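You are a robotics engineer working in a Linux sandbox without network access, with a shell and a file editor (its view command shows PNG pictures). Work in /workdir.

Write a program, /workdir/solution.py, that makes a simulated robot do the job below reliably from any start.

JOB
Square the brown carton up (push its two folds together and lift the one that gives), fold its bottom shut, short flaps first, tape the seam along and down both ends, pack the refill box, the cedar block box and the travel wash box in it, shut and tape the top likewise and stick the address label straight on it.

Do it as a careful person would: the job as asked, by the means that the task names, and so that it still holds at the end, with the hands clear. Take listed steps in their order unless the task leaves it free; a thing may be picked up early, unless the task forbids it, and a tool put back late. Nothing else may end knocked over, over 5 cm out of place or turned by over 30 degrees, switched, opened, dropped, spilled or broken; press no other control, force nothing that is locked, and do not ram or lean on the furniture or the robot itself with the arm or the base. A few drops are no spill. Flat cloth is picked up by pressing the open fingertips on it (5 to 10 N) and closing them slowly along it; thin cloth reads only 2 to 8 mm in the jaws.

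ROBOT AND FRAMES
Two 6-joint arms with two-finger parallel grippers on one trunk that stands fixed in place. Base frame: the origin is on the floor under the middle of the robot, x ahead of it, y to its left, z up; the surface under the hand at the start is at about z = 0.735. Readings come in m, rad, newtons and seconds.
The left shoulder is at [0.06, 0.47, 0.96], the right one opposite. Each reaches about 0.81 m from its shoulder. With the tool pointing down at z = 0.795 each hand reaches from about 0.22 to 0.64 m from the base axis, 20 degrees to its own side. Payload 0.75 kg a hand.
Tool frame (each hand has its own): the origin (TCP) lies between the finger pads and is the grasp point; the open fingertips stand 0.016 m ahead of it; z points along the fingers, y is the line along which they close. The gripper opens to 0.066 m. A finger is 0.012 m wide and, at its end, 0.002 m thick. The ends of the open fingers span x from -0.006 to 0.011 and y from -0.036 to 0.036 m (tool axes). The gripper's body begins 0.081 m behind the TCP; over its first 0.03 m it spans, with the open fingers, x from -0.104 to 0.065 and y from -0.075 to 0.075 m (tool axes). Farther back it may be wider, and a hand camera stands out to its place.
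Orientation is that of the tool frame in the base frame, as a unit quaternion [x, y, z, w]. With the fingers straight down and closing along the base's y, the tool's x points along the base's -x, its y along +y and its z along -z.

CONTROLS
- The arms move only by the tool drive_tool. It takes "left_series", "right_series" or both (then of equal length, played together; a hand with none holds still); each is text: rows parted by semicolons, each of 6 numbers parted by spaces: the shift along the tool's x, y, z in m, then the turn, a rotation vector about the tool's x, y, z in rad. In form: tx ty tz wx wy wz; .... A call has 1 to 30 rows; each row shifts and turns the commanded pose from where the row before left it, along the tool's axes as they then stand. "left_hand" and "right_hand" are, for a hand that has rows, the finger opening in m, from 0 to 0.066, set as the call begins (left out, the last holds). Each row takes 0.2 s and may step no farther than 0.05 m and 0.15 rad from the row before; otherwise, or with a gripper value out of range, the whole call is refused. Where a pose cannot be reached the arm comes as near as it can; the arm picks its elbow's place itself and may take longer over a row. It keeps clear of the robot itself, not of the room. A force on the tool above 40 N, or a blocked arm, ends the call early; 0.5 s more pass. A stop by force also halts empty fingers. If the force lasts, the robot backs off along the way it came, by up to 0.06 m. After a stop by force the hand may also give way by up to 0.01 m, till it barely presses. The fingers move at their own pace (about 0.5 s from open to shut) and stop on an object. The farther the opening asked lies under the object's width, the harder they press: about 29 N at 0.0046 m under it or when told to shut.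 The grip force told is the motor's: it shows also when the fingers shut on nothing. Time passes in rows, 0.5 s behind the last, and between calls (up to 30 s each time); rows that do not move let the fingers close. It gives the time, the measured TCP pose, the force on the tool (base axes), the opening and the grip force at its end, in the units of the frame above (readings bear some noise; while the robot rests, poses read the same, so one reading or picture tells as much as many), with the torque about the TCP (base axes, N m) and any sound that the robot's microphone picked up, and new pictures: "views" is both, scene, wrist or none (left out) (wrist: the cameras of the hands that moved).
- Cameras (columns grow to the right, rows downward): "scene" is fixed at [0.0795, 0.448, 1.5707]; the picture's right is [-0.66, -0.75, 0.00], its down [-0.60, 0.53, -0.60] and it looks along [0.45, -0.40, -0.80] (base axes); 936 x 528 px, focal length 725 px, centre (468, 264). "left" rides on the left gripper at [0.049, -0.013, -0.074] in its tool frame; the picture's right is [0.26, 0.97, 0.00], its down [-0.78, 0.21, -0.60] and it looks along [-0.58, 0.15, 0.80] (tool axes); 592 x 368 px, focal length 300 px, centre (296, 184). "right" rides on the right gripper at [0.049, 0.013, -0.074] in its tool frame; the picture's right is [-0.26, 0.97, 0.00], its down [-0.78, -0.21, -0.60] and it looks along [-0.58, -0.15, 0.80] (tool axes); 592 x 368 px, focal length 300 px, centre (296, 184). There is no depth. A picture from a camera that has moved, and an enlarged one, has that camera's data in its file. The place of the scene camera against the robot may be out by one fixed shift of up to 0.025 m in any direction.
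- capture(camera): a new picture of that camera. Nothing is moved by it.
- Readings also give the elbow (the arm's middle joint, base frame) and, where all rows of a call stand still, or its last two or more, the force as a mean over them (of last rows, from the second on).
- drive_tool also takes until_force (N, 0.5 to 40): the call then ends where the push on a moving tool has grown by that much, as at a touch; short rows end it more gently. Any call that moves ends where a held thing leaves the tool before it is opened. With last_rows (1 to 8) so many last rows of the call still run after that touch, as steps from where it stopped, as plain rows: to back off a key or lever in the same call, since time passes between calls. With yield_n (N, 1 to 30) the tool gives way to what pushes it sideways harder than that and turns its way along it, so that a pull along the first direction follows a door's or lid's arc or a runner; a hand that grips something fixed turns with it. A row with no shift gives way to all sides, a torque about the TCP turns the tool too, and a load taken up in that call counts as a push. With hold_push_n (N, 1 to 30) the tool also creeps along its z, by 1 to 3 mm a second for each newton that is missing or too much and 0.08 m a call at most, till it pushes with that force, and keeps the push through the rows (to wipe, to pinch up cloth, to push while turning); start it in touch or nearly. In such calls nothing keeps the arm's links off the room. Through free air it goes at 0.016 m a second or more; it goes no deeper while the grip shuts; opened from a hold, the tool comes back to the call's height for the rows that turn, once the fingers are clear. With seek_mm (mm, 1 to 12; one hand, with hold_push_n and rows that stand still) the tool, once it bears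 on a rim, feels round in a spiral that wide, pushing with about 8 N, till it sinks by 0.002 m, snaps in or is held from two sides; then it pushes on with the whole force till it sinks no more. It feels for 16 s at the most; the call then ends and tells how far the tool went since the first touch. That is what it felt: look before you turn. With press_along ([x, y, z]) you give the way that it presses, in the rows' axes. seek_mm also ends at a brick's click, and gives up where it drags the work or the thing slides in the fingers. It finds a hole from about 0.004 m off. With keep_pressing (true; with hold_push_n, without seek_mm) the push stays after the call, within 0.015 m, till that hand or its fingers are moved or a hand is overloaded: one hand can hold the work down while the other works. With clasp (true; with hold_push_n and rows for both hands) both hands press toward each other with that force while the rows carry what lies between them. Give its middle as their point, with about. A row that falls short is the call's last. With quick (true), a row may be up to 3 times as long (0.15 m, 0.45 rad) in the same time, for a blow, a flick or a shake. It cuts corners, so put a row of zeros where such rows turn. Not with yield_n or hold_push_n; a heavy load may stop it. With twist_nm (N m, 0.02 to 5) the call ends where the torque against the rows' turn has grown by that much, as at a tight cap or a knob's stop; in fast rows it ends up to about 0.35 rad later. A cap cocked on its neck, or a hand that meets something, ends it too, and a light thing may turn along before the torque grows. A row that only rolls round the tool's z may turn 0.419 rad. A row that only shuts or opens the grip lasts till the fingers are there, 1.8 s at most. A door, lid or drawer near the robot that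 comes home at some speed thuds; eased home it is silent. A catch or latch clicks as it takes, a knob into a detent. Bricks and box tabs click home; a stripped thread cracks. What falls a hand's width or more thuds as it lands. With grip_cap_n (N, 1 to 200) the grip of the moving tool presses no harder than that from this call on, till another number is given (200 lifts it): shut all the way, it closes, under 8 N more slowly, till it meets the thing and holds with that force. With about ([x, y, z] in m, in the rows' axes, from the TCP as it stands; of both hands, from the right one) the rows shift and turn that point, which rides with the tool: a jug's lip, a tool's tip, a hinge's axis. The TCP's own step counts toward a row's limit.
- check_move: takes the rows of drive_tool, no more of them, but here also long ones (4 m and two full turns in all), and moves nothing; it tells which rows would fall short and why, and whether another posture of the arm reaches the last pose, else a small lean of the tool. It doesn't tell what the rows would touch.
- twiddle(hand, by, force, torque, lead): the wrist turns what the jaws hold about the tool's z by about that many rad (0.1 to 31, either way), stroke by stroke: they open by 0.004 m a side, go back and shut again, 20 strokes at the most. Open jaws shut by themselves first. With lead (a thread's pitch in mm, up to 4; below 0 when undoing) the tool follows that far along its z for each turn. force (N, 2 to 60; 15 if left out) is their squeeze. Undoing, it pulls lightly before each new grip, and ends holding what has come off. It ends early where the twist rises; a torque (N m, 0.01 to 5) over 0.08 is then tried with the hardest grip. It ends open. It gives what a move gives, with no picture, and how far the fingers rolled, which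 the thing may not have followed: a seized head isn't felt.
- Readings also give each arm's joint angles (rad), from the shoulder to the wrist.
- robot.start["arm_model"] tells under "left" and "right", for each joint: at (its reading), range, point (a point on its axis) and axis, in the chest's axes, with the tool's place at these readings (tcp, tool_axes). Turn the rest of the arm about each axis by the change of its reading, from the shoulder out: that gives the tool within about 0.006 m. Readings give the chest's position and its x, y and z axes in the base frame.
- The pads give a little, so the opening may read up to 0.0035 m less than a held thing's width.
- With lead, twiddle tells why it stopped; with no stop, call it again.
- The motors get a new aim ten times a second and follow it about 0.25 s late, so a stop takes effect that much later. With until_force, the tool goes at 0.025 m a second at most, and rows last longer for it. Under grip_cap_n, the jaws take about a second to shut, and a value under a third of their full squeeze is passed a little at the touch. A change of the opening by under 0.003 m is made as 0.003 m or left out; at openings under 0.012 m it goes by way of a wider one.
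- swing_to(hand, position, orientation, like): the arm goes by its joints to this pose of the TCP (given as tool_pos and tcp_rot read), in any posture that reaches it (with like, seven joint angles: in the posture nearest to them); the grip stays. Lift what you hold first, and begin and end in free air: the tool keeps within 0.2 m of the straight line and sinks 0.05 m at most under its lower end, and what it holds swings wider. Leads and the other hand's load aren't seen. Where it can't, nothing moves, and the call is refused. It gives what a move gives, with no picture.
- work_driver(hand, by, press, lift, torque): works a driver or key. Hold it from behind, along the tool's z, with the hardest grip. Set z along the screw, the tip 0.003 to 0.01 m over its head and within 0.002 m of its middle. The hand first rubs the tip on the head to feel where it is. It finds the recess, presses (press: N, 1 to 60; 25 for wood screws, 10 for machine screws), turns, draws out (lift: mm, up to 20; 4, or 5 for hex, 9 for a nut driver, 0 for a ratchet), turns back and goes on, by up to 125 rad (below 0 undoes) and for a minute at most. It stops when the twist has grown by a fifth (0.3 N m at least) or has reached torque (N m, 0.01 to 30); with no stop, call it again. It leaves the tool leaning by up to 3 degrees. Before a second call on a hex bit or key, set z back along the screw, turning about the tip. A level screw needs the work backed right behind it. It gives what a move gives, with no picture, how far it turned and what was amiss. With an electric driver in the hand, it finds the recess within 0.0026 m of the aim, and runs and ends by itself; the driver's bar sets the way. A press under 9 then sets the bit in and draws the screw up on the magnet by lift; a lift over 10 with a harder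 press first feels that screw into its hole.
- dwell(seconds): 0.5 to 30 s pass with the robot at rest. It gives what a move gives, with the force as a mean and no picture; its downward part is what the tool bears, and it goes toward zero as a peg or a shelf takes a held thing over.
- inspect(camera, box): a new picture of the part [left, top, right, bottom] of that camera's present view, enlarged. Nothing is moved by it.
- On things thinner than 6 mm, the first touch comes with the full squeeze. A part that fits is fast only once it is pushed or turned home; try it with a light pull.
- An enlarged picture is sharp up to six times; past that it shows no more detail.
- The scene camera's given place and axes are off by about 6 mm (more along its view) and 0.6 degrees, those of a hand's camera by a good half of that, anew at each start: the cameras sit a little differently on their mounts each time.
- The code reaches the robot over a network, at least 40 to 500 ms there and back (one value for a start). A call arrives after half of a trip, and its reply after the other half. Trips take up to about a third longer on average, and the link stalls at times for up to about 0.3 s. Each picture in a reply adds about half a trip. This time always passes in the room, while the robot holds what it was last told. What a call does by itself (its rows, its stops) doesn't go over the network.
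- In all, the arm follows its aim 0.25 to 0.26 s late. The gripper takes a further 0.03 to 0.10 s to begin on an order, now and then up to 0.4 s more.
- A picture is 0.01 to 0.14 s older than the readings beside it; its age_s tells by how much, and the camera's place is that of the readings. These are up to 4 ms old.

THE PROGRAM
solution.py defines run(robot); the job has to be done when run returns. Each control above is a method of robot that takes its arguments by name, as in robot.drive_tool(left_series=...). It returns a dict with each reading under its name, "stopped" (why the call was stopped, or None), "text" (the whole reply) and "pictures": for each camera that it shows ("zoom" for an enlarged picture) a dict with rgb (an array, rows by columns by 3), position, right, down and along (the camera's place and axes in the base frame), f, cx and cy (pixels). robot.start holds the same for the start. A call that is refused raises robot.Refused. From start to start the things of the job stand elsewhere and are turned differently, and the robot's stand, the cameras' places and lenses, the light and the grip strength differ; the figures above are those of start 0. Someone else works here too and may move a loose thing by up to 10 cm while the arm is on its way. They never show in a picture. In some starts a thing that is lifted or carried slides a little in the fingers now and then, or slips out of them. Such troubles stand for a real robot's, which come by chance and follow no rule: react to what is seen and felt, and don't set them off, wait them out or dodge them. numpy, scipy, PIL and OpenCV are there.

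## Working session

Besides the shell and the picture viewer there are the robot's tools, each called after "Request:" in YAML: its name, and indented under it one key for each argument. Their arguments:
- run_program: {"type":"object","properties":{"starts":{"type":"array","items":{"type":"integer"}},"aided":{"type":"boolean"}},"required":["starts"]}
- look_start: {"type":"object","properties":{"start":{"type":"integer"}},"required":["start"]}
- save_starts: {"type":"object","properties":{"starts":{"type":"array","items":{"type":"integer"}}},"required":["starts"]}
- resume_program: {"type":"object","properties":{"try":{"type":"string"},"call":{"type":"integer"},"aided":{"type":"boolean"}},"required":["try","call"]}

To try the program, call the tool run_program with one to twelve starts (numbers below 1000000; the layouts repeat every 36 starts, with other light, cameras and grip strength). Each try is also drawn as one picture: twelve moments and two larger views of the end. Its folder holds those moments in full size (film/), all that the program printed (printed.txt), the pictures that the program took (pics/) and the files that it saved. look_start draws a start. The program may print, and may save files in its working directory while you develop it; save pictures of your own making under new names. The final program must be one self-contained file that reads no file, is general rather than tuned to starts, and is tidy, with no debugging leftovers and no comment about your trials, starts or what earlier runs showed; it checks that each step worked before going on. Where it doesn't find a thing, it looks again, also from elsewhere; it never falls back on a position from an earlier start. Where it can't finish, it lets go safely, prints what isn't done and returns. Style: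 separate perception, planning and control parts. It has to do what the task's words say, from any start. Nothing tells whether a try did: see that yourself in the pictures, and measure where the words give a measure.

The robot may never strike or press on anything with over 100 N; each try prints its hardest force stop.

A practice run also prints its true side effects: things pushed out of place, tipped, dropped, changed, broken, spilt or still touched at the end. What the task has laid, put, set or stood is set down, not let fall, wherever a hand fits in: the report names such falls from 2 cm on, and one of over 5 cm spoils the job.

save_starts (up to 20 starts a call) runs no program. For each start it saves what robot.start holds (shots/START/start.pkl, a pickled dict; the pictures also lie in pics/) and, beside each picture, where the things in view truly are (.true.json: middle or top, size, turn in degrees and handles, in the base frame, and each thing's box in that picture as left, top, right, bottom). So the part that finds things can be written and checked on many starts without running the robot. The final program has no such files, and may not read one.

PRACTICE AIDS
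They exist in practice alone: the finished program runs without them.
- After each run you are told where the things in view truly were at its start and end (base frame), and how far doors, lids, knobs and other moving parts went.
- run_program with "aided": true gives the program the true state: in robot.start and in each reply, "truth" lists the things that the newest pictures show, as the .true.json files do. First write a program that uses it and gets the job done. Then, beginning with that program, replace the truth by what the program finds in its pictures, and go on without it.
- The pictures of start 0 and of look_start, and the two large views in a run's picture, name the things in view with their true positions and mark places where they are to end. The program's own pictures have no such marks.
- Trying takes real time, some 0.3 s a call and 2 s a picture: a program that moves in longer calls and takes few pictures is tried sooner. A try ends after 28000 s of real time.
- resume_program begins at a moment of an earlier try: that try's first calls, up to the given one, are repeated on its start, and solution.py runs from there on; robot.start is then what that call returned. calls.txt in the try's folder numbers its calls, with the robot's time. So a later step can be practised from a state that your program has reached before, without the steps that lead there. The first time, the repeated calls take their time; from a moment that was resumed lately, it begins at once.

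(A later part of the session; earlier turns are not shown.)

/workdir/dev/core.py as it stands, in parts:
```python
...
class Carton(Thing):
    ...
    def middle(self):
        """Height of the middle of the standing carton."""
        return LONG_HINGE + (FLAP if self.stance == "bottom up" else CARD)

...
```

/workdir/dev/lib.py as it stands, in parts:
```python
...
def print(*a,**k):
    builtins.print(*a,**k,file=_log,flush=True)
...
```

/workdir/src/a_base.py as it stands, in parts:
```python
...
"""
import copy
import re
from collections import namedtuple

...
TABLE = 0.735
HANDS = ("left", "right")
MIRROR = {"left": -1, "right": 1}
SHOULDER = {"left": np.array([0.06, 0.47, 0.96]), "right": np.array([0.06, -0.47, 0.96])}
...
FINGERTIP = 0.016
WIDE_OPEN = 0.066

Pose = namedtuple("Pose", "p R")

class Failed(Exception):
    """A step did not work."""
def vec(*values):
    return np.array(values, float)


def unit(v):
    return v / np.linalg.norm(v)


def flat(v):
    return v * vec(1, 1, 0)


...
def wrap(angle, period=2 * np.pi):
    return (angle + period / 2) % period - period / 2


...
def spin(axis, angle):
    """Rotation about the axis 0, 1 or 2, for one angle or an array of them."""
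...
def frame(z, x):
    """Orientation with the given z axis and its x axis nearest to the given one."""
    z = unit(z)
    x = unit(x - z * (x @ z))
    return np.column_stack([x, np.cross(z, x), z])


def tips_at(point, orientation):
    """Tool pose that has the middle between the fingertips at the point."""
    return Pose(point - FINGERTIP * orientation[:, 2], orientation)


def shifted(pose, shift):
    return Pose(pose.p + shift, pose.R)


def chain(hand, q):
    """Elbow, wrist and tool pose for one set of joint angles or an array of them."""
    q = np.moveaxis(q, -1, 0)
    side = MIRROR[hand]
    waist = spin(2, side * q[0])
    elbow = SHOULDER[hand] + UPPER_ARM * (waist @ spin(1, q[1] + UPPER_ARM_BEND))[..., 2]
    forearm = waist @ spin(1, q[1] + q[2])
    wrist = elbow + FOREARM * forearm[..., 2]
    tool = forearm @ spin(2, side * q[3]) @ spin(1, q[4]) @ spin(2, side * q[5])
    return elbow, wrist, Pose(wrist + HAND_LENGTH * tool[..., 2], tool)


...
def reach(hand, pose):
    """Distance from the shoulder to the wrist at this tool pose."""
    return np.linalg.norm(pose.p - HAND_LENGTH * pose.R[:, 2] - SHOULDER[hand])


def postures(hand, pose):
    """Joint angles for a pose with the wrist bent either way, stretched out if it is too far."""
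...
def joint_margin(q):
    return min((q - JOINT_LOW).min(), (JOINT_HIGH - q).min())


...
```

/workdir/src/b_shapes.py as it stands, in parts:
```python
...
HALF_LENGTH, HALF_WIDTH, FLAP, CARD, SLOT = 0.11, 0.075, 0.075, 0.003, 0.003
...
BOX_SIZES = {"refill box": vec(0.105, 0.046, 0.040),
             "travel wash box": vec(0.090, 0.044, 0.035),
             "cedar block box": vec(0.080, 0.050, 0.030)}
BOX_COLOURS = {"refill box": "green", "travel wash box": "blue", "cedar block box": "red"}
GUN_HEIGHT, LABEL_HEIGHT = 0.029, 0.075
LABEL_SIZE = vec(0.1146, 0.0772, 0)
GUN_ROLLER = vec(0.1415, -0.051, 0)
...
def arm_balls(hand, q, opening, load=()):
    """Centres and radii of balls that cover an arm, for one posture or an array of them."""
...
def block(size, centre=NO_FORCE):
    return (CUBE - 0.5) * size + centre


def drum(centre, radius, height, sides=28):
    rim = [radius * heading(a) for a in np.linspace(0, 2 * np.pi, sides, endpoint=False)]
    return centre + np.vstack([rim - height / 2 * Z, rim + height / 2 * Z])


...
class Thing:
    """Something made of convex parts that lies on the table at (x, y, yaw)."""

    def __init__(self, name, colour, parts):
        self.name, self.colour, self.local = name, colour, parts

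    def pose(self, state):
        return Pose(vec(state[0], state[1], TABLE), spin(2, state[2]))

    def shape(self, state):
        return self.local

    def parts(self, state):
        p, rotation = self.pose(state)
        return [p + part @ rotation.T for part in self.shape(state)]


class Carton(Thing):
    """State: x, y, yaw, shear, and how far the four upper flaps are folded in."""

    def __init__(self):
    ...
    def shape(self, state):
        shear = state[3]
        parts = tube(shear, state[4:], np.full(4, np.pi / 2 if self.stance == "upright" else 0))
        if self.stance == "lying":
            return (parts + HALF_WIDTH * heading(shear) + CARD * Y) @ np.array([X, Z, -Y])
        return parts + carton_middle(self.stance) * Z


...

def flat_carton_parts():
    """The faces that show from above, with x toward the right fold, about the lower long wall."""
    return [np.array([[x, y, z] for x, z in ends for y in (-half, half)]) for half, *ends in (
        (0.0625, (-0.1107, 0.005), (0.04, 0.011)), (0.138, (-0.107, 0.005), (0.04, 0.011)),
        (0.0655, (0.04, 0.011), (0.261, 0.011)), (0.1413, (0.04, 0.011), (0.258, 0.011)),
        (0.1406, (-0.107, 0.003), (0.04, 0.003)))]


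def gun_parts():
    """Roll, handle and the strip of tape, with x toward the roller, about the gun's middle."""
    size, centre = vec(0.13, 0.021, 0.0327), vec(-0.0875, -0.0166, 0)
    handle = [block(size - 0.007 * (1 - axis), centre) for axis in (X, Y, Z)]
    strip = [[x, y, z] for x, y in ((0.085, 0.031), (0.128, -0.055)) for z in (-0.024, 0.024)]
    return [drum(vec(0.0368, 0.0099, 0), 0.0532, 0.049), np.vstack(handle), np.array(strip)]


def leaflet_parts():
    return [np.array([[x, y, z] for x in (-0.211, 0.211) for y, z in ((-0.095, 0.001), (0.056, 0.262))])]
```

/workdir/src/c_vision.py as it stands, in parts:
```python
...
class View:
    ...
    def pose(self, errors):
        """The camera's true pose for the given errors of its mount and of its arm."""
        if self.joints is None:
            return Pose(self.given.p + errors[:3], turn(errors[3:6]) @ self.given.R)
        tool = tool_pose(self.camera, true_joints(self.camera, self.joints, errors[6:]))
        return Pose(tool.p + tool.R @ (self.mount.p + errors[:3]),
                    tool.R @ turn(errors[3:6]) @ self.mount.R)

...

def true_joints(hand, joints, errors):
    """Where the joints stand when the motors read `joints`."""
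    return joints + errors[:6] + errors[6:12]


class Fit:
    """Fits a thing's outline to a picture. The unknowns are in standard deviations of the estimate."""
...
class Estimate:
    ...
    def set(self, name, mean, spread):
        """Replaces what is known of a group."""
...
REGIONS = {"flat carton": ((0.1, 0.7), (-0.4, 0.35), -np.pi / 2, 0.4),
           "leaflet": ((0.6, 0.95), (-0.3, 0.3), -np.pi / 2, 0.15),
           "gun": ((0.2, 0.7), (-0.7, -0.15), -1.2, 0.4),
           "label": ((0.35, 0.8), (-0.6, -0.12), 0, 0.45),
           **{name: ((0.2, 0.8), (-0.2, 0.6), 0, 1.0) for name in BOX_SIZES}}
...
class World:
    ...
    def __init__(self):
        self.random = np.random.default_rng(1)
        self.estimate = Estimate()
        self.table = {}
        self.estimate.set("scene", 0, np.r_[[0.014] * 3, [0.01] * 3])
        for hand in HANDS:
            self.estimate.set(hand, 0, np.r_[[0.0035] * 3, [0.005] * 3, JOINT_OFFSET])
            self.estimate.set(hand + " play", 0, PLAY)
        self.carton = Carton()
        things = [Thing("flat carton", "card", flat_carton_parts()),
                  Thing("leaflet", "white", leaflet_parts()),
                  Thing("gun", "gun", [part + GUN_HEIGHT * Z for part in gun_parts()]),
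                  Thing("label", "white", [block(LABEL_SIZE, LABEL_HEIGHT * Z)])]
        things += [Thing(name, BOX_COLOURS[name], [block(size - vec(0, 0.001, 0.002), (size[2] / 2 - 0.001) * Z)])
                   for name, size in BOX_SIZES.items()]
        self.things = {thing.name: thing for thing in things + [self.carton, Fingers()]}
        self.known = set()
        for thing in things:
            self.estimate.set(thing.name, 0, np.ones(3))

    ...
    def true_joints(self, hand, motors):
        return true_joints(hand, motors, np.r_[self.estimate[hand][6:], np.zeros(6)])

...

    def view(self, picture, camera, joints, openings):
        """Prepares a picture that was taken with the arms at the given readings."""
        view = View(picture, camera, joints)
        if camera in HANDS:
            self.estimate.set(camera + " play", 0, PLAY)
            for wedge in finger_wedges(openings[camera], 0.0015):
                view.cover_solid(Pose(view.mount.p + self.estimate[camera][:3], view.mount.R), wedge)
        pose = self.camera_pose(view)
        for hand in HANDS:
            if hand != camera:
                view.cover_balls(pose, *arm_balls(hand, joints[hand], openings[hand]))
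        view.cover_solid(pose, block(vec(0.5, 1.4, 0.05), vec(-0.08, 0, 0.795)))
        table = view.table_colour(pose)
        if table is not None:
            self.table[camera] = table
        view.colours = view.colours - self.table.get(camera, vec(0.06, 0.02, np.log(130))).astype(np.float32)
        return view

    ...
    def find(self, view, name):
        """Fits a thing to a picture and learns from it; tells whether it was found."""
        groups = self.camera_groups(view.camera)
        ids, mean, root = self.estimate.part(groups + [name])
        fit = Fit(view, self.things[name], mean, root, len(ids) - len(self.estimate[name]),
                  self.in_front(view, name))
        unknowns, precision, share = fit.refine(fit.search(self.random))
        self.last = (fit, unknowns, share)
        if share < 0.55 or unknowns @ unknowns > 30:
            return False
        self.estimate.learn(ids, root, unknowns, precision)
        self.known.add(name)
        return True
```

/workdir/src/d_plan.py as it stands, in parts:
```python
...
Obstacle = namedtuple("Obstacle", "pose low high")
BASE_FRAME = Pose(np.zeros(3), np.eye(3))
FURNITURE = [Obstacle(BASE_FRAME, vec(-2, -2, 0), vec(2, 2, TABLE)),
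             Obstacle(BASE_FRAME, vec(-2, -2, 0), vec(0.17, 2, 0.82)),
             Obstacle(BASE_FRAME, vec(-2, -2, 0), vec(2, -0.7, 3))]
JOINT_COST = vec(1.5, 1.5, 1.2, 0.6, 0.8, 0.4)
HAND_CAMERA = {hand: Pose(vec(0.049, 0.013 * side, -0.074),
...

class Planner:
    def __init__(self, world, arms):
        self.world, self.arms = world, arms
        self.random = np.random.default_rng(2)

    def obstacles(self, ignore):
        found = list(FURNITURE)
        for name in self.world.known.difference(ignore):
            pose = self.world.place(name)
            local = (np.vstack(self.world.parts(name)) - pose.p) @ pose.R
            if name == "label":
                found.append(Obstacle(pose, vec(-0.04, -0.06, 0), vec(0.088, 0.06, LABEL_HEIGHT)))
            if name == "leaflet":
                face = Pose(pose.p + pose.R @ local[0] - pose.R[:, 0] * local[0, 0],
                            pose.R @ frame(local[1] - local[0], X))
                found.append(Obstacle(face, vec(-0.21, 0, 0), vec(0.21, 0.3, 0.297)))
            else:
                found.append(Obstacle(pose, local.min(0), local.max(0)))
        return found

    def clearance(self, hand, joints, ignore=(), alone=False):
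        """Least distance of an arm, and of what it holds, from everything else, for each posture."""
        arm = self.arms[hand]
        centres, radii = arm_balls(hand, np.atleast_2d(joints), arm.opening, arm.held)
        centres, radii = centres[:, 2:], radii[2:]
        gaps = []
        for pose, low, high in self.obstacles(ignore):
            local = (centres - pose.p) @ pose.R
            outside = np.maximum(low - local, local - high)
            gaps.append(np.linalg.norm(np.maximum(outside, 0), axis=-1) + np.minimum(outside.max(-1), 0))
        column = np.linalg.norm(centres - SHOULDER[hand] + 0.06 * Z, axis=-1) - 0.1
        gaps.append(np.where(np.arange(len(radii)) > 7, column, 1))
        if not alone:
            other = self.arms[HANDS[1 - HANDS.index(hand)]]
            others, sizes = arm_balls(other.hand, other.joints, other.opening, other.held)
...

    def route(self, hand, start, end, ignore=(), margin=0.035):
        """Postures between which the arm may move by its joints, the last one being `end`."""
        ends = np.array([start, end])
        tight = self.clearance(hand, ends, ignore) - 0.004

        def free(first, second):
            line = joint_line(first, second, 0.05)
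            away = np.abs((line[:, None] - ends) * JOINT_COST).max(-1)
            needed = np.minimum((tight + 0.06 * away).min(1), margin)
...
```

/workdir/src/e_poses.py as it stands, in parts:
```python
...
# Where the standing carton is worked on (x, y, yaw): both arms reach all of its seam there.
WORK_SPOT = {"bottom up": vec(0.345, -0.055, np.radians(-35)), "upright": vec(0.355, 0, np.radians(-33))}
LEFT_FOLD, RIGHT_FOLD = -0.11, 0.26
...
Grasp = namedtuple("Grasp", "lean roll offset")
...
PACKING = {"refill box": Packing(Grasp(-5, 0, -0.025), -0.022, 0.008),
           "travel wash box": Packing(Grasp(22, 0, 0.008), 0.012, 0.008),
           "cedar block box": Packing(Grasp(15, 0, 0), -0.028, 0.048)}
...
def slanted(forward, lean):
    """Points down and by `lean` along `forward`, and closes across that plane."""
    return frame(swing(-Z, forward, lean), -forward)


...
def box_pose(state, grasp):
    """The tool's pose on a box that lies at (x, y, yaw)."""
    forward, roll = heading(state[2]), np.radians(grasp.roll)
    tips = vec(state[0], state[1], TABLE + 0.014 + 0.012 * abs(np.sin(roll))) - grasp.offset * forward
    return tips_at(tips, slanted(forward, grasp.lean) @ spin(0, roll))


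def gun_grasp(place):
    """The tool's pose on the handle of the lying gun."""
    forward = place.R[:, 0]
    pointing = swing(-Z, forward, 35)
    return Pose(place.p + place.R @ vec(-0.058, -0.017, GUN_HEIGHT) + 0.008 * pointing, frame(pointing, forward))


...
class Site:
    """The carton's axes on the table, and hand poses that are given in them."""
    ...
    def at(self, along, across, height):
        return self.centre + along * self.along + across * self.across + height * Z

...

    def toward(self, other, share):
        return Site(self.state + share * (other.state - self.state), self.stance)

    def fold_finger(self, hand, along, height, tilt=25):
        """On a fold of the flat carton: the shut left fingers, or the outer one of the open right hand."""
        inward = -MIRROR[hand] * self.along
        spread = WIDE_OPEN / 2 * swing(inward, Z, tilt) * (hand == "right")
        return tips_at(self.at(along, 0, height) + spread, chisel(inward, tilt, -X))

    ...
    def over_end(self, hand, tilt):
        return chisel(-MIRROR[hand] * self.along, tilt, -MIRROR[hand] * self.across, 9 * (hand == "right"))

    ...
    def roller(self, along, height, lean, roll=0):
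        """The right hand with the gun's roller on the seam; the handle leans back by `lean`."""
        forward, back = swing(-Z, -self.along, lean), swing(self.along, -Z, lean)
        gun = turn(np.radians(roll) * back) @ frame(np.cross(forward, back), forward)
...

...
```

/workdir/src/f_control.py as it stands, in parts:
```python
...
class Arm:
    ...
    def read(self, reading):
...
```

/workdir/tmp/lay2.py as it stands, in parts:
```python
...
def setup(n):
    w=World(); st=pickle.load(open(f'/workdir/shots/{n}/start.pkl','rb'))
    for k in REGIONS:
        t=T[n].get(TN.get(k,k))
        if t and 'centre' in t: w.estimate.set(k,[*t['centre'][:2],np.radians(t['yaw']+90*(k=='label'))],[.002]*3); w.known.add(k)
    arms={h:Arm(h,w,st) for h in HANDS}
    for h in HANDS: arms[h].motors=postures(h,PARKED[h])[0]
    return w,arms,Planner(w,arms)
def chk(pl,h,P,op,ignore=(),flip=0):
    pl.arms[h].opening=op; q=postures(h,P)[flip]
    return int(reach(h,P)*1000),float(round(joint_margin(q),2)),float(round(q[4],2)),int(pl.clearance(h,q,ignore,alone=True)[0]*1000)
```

```bash
cd /workdir; python3 - <<'EOF'
s=open('/workdir/src/a_base.py').read()
s=s.replace('''def chain(hand, q):''','''def footprint_gap(first, second):
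    """Distance between two convex sets of points as seen from above; below zero if they overlap."""
    return ((second @ COMPASS).min(0) - (first @ COMPASS).max(0)).max()


def chain(hand, q):''')
s=s.replace('''WIDE_OPEN = 0.066
''','''WIDE_OPEN = 0.066
COMPASS = np.array([[np.cos(a), np.sin(a), 0] for a in np.radians(np.arange(0, 360, 2))]).T
''')
open('/workdir/src/a_base.py','w').write(s)

s=open('/workdir/src/b_shapes.py').read()
s=s.replace('''    """Something made of convex parts that lies on the table at (x, y, yaw)."""

    def __init__(self, name, colour, parts):
        self.name, self.colour, self.local = name, colour, parts
''','''    """Something that lies on the table at (x, y, yaw): convex parts of its colour, and other bulk."""

    def __init__(self, name, colour, parts, bulk=()):
        self.name, self.colour, self.local, self.bulk = name, colour, parts, bulk
''')
s=s.replace('''        return [p + part @ rotation.T for part in self.shape(state)]
''','''        return [p + part @ rotation.T for part in self.shape(state)]

    def corners(self, state):
        p, rotation = self.pose(state)
        return p + np.vstack([*self.shape(state), *self.bulk]) @ rotation.T
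''')
s=s.replace('''def gun_parts():
    """Roll, handle and the strip of tape, with x toward the roller, about the gun's middle."""''','''def tape_gun():
    """Roll, handle and the strip of tape, with x toward the roller."""''')
s=s.replace('''    return [drum(vec(0.0368, 0.0099, 0), 0.0532, 0.049), np.vstack(handle), np.array(strip)]
''','''    parts = [drum(vec(0.0368, 0.0099, 0), 0.0532, 0.049), np.vstack(handle), np.array(strip)]
    head = block(vec(0.024, 0.024, 2 * GUN_HEIGHT), GUN_ROLLER + GUN_HEIGHT * Z)
    return Thing("gun", "gun", [part + GUN_HEIGHT * Z for part in parts], [head])
''')
s=s.replace('''def flat_carton_parts():''','''def flat_carton():''')
s=s.replace('''    return [np.array([[x, y, z] for x, z in ends for y in (-half, half)]) for half, *ends in (
        (0.0625, (-0.1107, 0.005), (0.04, 0.011)), (0.138, (-0.107, 0.005), (0.04, 0.011)),
        (0.0655, (0.04, 0.011), (0.261, 0.011)), (0.1413, (0.04, 0.011), (0.258, 0.011)),
        (0.1406, (-0.107, 0.003), (0.04, 0.003)))]
''','''    faces = ((0.0625, (-0.1107, 0.005), (0.04, 0.011)), (0.138, (-0.107, 0.005), (0.04, 0.011)),
             (0.0655, (0.04, 0.011), (0.261, 0.011)), (0.1413, (0.04, 0.011), (0.258, 0.011)),
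             (0.1406, (-0.107, 0.003), (0.04, 0.003)))
    return Thing("flat carton", "card", [np.array([[x, y, z] for x, z in ends for y in (-half, half)])
                                         for half, *ends in faces])
''')
s=s.replace('''def leaflet_parts():
    return [np.array([[x, y, z] for x in (-0.211, 0.211) for y, z in ((-0.095, 0.001), (0.056, 0.262))])]
''','''def leaflet():
    face = [[x, y, z] for x in (-0.211, 0.211) for y, z in ((-0.095, 0.001), (0.056, 0.262))]
    return Thing("leaflet", "white", [np.array(face)])


def label_on_feeder():
    """With x away from the label's free edge."""
    feeder = block(vec(0.125, 0.12, LABEL_HEIGHT), vec(0.026, 0, LABEL_HEIGHT / 2))
    return Thing("label", "white", [block(LABEL_SIZE, LABEL_HEIGHT * Z)], [feeder])


def small_box(name):
    size = BOX_SIZES[name] - vec(0, 0.001, 0.002)
    return Thing(name, BOX_COLOURS[name], [block(size, size[2] / 2 * Z)])
''')
open('/workdir/src/b_shapes.py','w').write(s)

s=open('/workdir/src/c_vision.py').read()
a=s.index('        things = [Thing("flat carton"'); b=s.index('        self.things = {thing.name')
s=s[:a]+'        things = [flat_carton(), leaflet(), tape_gun(), label_on_feeder(), *map(small_box, BOX_SIZES)]\n'+s[b:]
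s=s.replace('''        self.known = set()
''','''        self.known, self.sought = set(), set(REGIONS)
''')
s=s.replace('''    def view(self, picture''','''    def corners(self, name):
        return self.things[name].corners(self.estimate[name])

    def view(self, picture''')
s=s.replace('''        self.known.add(name)
        return True''','''        self.known.add(name)
        self.sought.discard(name)
        return True''')
s=s.replace('''    return joints + errors[:6] + errors[6:12]
''','''    return joints + errors[:6] + errors[6:12]
''')
s=s.replace('''def true_joints(hand, joints, errors):
    """Where the joints stand when the motors read `joints`."""
    return joints + errors[:6] + errors[6:12]


''','')
s=s.replace('true_joints(self.camera, self.joints, errors[6:])','self.joints + errors[6:12] + errors[12:]')
s=s.replace('''        return true_joints(hand, motors, np.r_[self.estimate[hand][6:], np.zeros(6)])''','''        return motors + self.estimate[hand][6:]''')
open('/workdir/src/c_vision.py','w').write(s)

s=open('/workdir/src/d_plan.py').read()
a=s.index('    def obstacles(self, ignore):'); b=s.index('    def route(self')
s=s[:a]+'''    def obstacles(self, ignore):
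        found = list(FURNITURE)
        for name in self.world.sought:
            x_range, y_range = REGIONS[name][:2]
            found.append(Obstacle(BASE_FRAME, *np.c_[x_range, y_range, (0, TABLE + SOUGHT_HEIGHT[name == "leaflet"])]))
        for name in sorted(self.world.known.difference(ignore)):
            pose, corners = self.world.place(name), self.world.corners(name)
            if name == "leaflet":
                face = Pose((corners[0] + corners[2]) / 2, frame(corners[1] - corners[0], pose.R[:, 0]))
                found.append(Obstacle(face, vec(-0.21, 0, 0), vec(0.21, 0.3, 0.297)))
            else:
                found.append(around(pose, corners))
        return found

    def clearance(self, hand, joints, ignore=()):
        """Least distance of an arm, and of what it holds, from everything else, for each posture."""
        arm, other = self.arms[hand], self.arms[OTHER[hand]]
        centres, radii = arm_balls(hand, np.atleast_2d(joints), arm.opening, arm.held)
        others, sizes = arm_balls(other.hand, other.joints, other.opening, other.held)
        apart = (np.linalg.norm(centres[:, :, None] - others, axis=-1) - sizes).min(-1) - radii
        return np.minimum(room(hand, centres, radii, self.obstacles(ignore)), apart.min(-1) - 0.01)

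    def can_take(self, hand, pose, opening, obstacles, margin=0.003):
        """Whether an arm by itself can comfortably take a pose."""
        joints = postures(hand, pose)[0]
        return (reach(hand, pose) < 0.593 and joint_margin(joints) > 0.1 and joints[4] > 0.25
                and room(hand, *arm_balls(hand, joints, opening), obstacles) > margin)

'''+s[b:]
s=s.replace('''class Planner:''','''def around(pose, corners):
    local = (corners - pose.p) @ pose.R
    return Obstacle(pose, local.min(0), local.max(0))


def room(hand, centres, radii, obstacles):
    """Least distance of an arm's balls from the obstacles, and of its hand from its own base."""
    centres, radii = centres[..., 2:, :], radii[2:]
    base = np.linalg.norm(centres - SHOULDER[hand] + 0.06 * Z, axis=-1) - 0.1
    gaps = [np.where(np.arange(len(radii)) > 7, base, 1)]
    for pose, low, high in obstacles:
        local = (centres - pose.p) @ pose.R
        outside = np.maximum(low - local, local - high)
        gaps.append(np.linalg.norm(np.maximum(outside, 0), axis=-1) + np.minimum(outside.max(-1), 0))
    return (np.min(gaps, 0) - radii).min(-1)


class Planner:''')
s=s.replace('''JOINT_COST =''','''SOUGHT_HEIGHT = (0.08, 0.27)
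JOINT_COST =''')
open('/workdir/src/d_plan.py','w').write(s)
s=open('/workdir/src/a_base.py').read()
s=s.replace('''MIRROR = {''','''OTHER = {"left": "right", "right": "left"}
MIRROR = {''')
s=s.replace("import copy\n","import copy\nimport itertools\n")
open('/workdir/src/a_base.py','w').write(s)

s=open('/workdir/src/e_poses.py').read()
s=s.replace('"bottom up": vec(0.345, -0.055, np.radians(-35))','"bottom up": vec(0.345, -0.035, np.radians(-34.5))')
s=s.replace('9 * (hand == "right")','13 * (hand == "right")')
s=s.replace('''    def toward(self, other''','''    def area(self, along, across):
        return np.array([self.at(a, b, 0) for a in along for b in across])

    def solid(self):
        """The standing carton, with its long flaps half shut, as an obstacle."""
        half = vec(HALF_LENGTH + CARD, HALF_WIDTH + CARD, self.top + 0.05)
        return Obstacle(Pose(self.centre, spin(2, self.state[2])), -half, half)

    def toward(self, other''')
s=s.replace('''    def fold_finger(''','''    def drag_finger(self, hand, height):
        """The shut fingers on top of the flat carton, near the fold on their own side."""
        tips = self.at(LEFT_FOLD + 0.03 if hand == "left" else RIGHT_FOLD - 0.03, -0.045, height)
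        return tips_at(tips, slanted(unit(flat(tips - SHOULDER[hand])), 8))

    def fold_finger(''')
s+='''class Layout:
    """Decides where the things have to lie for the work, and how to take them."""

    def __init__(self, world, planner):
        self.world, self.planner = world, planner

    def others(self, *names):
        return [self.world.corners(name) for name in sorted(self.world.known.difference(names))]

    def gun_place(self, home, stance):
        """The place nearest to its home where the gun can be taken beside the standing carton."""
        obstacles = self.planner.obstacles(["gun", "carton"]) + [Site(WORK_SPOT[stance], stance).solid()]
        gun, others = self.world.things["gun"], self.others("gun", "carton", "flat carton")
        shifts = itertools.product(np.arange(-0.06, 0.061, 0.01), np.arange(-0.1, 0.011, 0.01),
                                   np.radians(np.arange(-15, 16, 5)))
        for shift in sorted(shifts, key=lambda shift: np.linalg.norm(vec(1, 1, 0.15) * shift)):
            state = home + shift
            corners, moved = gun.corners(state), np.linalg.norm(shift) > 1e-3
            if moved and (corners[:, 0].min() < 0.25 or corners[:, 1].min() < -0.67
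                          or min(footprint_gap(corners, other) for other in others) < 0.02):
                continue
            if self.planner.can_take("right", gun_grasp(gun.pose(state)), 0.055, obstacles[1:], 0.015):
                return state
        return home

    def flat_place(self):
        """The nearest place for the flat carton at which both hands can work on its folds."""
        here, gun = self.world.estimate["flat carton"], self.world.corners("gun")
        places = [vec(*place) for place in itertools.product(
            np.arange(0.41, 0.461, 0.01), np.arange(0.03, 0.131, 0.01), np.radians(np.arange(-98, -83, 2)))]
        places.sort(key=lambda place: np.linalg.norm(vec(1, 1, 0.2) * (place - here)))
        for place in places:
            site = Site(place)
            if min(footprint_gap(site.area((0, RIGHT_FOLD), (-0.14, 0.14)), gun) - 0.015,
                   footprint_gap(site.area((0, RIGHT_FOLD + 0.07), (-0.03, 0.03)), gun)) > 0:
                return place
        return places[0]

    def work_areas(self):
        """The parts of the table that have to be free of boxes, each with its margin."""
        upright = Site(WORK_SPOT["upright"])
        areas = [(Site(spot).area((-0.113, 0.113), (-0.078, 0.078)), 0.04) for spot in WORK_SPOT.values()]
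        areas.append((upright.area((-0.04, 0.04), (0, 0.2)), 0.02))
        if "flat carton" in self.world.known:
            place = self.flat_place()
            swept = np.vstack([self.world.corners("flat carton"), self.world.things["flat carton"].corners(place)])
            areas += [(swept, 0.012), (Site(place).area((LEFT_FOLD - 0.08, 0), (-0.035, 0.035)), 0.01)]
        return areas

    def in_the_way(self, name):
        corners = self.world.corners(name)
        return any(footprint_gap(corners, area) < margin for area, margin in self.work_areas())

    def box_holds(self, hand, state, grasps, obstacles):
        """The box's states, seen from either end, and the grasps in which a hand can take it."""
        for grasp in grasps:
            ends = [state + vec(0, 0, half) for half in (0, np.pi)]
            for end in sorted(ends, key=lambda end: abs(postures(hand, box_pose(end, grasp))[0][5])):
                pose = box_pose(end, grasp)
                if all(self.planner.can_take(hand, shifted(pose, lift * Z), WIDE_OPEN, obstacles)
                       for lift in (0, 0.06)):
                    yield end, grasp

    def packing_hold(self, name):
        obstacles = self.planner.obstacles([name])
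        return next(self.box_holds("left", self.world.estimate[name], [PACKING[name].grasp], obstacles), None)

    def moving_hold(self, name):
        """The hand, the box's state and the grasp for carrying it elsewhere."""
        obstacles = self.planner.obstacles([name])
        grasps = sorted((Grasp(lean, roll, 0) for lean in range(0, 56, 5) for roll in range(-20, 21, 5)),
                        key=lambda grasp: abs(grasp.lean - 15) + 2.5 * abs(grasp.roll))
        for hand in HANDS:
            for end, grasp in self.box_holds(hand, self.world.estimate[name], grasps, obstacles):
                return hand, end, grasp
        raise Failed(f"no hand can take the {name}")

    def box_place(self, name, hand, state, grasp):
        """A free place to set a box down at, from which the left hand can pack it or bring it nearer."""
        obstacles, box = self.planner.obstacles([name]), self.world.things[name]
        areas = self.work_areas() + [(corners, 0.04) for corners in self.others(name, "flat carton")]
        wanted = PACKING[name].grasp if hand == "left" else Grasp(40, 0, 0)
        places = [vec(*place) for place in itertools.product(
            np.arange(0.3, 0.63, 0.02), np.arange(-0.1, 0.51, 0.02), np.radians(np.arange(-120, 121, 15)))]
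        for place in sorted(places, key=lambda place: np.linalg.norm(place[:2] - state[:2])
                            + 0.05 * abs(wrap(place[2] - state[2]))):
            if (reach("left", box_pose(place, wanted)) < 0.57 and box.corners(place)[:, 0].min() > 0.26
                    and all(footprint_gap(box.corners(place), area) > margin + 0.015 for area, margin in areas)
                    and self.planner.can_take(hand, box_pose(place, grasp), WIDE_OPEN, obstacles)
                    and self.planner.can_take("left", box_pose(place, wanted), WIDE_OPEN, obstacles)):
                return place
        raise Failed(f"there is no free place for the {name}")


'''
open('/workdir/src/e_poses.py','w').write(s)
EOF
sed -i "s/w.known.add(k)/w.known.add(k)\n    w.sought=set()/; s/pl.clearance(h,q,ignore,alone=True)\[0\]/room(h,*arm_balls(h,q,op),pl.obstacles(ignore))/" tmp/lay2.py
cat > tmp/a7.py <<'EOF'
exec(open('/workdir/tmp/lay2.py').read())
import time
f=lambda v: '(%.2f %.2f %d)'%(v[0],v[1],np.degrees(v[2]))
for n in range(36):
    t=time.time(); w,arms,pl=setup(n); L=Layout(w,pl); out=[n]
    if 'gun' not in w.known: w.estimate.set('gun',[.38,-.45,-1.2],[1,1,1]); w.known.add('gun')
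    home=w.estimate['gun'].copy(); g=L.gun_place(home,'bottom up'); g2=L.gun_place(home,'upright')
    if np.abs(g-home).max()>1e-3: out+=['gun',f(g-home),f(g2-home)]
    w.estimate.set('gun',g,[1,1,1])
    p=L.flat_place(); d=p-w.estimate['flat carton']; out+=['drag',f(d)]
    s=Site(w.estimate['flat carton']); out+=[[chk(pl,h,s.drag_finger(h,0.011),0)[0] for h in HANDS]]
    def mv(b):
        try:
            h,e,gr=L.moving_hold(b); q=L.box_place(b,h,e,gr); w.estimate.set(b,q,[1,1,1]); return [b[:3],h[0],tuple(gr[:2]),f(q)]
        except Failed as ex: return ['FAIL',ex,f(w.estimate[b])]
    for b in BOX_SIZES:
        if b in w.known and L.in_the_way(b): out+=mv(b)
    w.known.discard('flat carton'); w.known.add('carton'); w.carton.stance='upright'; w.estimate.set('carton',np.r_[WORK_SPOT['upright'],np.pi/2,0,0,0,0],np.ones(8)); out+=['| pack']
    for b in BOX_SIZES:
        if b not in w.known: continue
        for k in range(2):
            if not L.packing_hold(b): out+=mv(b)
        w.known.discard(b)
    print(*out,'%.0fs'%(time.time()-t))
EOF
python3 tmp/a7.py
```

```text
0 gun (-0.02 -0.02 10) (-0.01 -0.00 4) drag (-0.00 0.01 21) [460, 413] ced l (15, 0) (0.50 0.34 0) | pack tra l (25, -10) (0.62 0.32 -90) 0s
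1 gun (-0.01 -0.00 4) (0.00 -0.00 0) drag (-0.01 -0.00 -24) [385, 536] ref l (15, 0) (0.30 0.32 75) tra l (15, 0) (0.62 0.26 0) | pack 0s
2 gun (0.00 -0.02 10) (0.00 -0.00 4) drag (0.06 0.00 0) [344, 401] tra l (15, 0) (0.42 0.38 -75) ced l (15, 20) (0.62 0.22 0) | pack 0s
3 drag (-0.01 0.06 0) [526, 393] ced l (15, 0) (0.56 0.22 -59) | pack 0s
4 drag (0.07 0.04 -17) [442, 374] ref l (15, 0) (0.38 0.30 -75) | pack FAIL there is no free place for the travel wash box (0.61 -0.08 91) FAIL there is no free place for the travel wash box (0.61 -0.08 91) 2s
5 drag (-0.01 0.05 -12) [487, 409] tra l (15, 0) (0.30 0.24 -90) ced l (15, 0) (0.56 0.22 -119) | pack 0s
6 drag (0.06 0.00 5) [352, 385] | pack tra l (15, 0) (0.42 0.38 -45) 0s
7 drag (-0.00 0.05 17) [525, 331] ced l (15, 0) (0.58 0.20 -75) | pack tra l (15, 0) (0.46 0.32 -45) 0s
8 drag (0.07 -0.00 2) [347, 374] ref l (15, 0) (0.36 0.34 -105) | pack 0s
9 drag (0.02 0.00 -1) [413, 364] ref l (15, 0) (0.48 0.30 0) | pack tra l (10, 0) (0.32 0.28 0) 0s
10 drag (0.04 -0.04 2) [319, 445] tra l (15, 0) (0.60 0.26 -59) | pack 0s
11 drag (0.04 0.00 -14) [362, 451] ced l (15, 0) (0.62 0.30 0) | pack 1s
12 drag (0.02 0.00 0) [395, 387] ref l (15, 0) (0.50 0.32 -90) tra l (50, 0) (0.32 0.26 -90) | pack 0s
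13 drag (0.01 0.01 -1) [449, 402] ref l (15, 0) (0.34 0.26 -119) | pack 0s
14 gun (-0.01 -0.02 10) (0.00 -0.00 5) drag (-0.01 0.02 9) [462, 424] tra l (15, 0) (0.48 0.36 -45) | pack ref l (25, 0) (0.60 0.38 -75) 0s
15 gun (0.00 -0.02 4) (0.00 -0.00 0) drag (0.01 0.01 -4) [456, 431] | pack tra l (25, 0) (0.62 0.28 -59) 0s
16 gun (0.00 -0.01 4) (0.00 -0.00 0) drag (0.05 -0.00 -6) [382, 392] tra l (30, 0) (0.60 0.16 -75) ced l (15, 0) (0.32 0.30 0) | pack 0s
17 drag (0.10 -0.00 0) [362, 336] ref l (15, 0) (0.46 0.30 0) tra l (15, 0) (0.62 0.34 14) | pack 0s
18 drag (0.00 0.00 -1) [428, 414] ref l (15, 0) (0.32 0.26 -14) ced l (15, 0) (0.42 0.36 -75) | pack 0s
19 drag (0.04 0.04 -18) [443, 406] tra l (45, -10) (0.60 0.16 -75) | pack 0s
20 drag (0.02 0.00 0) [358, 426] tra l (15, 0) (0.54 0.32 59) ced l (15, 0) (0.62 0.42 -29) | pack 0s
21 drag (-0.00 0.04 6) [486, 334] tra l (15, 0) (0.52 0.28 59) | pack 0s
22 gun (0.00 -0.00 4) (0.00 -0.00 0) drag (-0.01 0.00 0) [396, 458] ref l (10, 0) (0.32 0.32 -59) | pack ced l (35, 0) (0.60 0.16 -14) 0s
23 drag (-0.01 0.01 0) [465, 390] tra l (35, 0) (0.62 0.40 14) | pack 0s
24 drag (0.00 -0.03 -7) [366, 525] | pack tra l (40, 0) (0.60 0.12 -45) ced l (15, 5) (0.62 0.28 45) 0s
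25 drag (0.01 0.01 -5) [419, 418] | pack ced l (35, 0) (0.62 0.22 0) 0s
26 gun (0.00 -0.00 4) (0.00 -0.00 0) drag (-0.01 0.00 0) [396, 458] | pack tra l (15, -20) (0.62 0.16 -59) 0s
27 drag (-0.00 0.09 4) [542, 329] ref l (15, 0) (0.34 0.24 -75) tra l (15, 0) (0.52 0.28 -45) ced l (20, -10) (0.62 0.36 -90) | pack 0s
28 gun (-0.01 -0.00 4) (0.00 -0.00 0) drag (0.02 -0.03 -1) [330, 478] | pack 0s
29 drag (-0.04 0.01 14) [526, 394] | pack 0s
30 drag (0.00 0.10 0) [544, 340] ref l (15, 0) (0.50 0.28 -29) tra l (15, 0) (0.62 0.18 -29) | pack 0s
31 gun (0.00 -0.00 4) (0.00 -0.00 0) drag (-0.00 0.00 -5) [411, 449] ced l (15, 0) (0.46 0.40 -14) | pack 0s
32 drag (0.09 0.02 -15) [368, 399] tra l (20, 0) (0.62 0.16 0) | pack 0s
33 drag (0.02 0.02 -7) [442, 393] ref l (15, 0) (0.32 0.26 14) | pack 0s
34 drag (-0.01 0.00 0) [429, 422] | pack 0s
35 drag (0.00 0.00 -5) [407, 430] ced l (15, 0) (0.50 0.28 29) | pack tra l (35, -5) (0.56 0.12 -90) 0s
```

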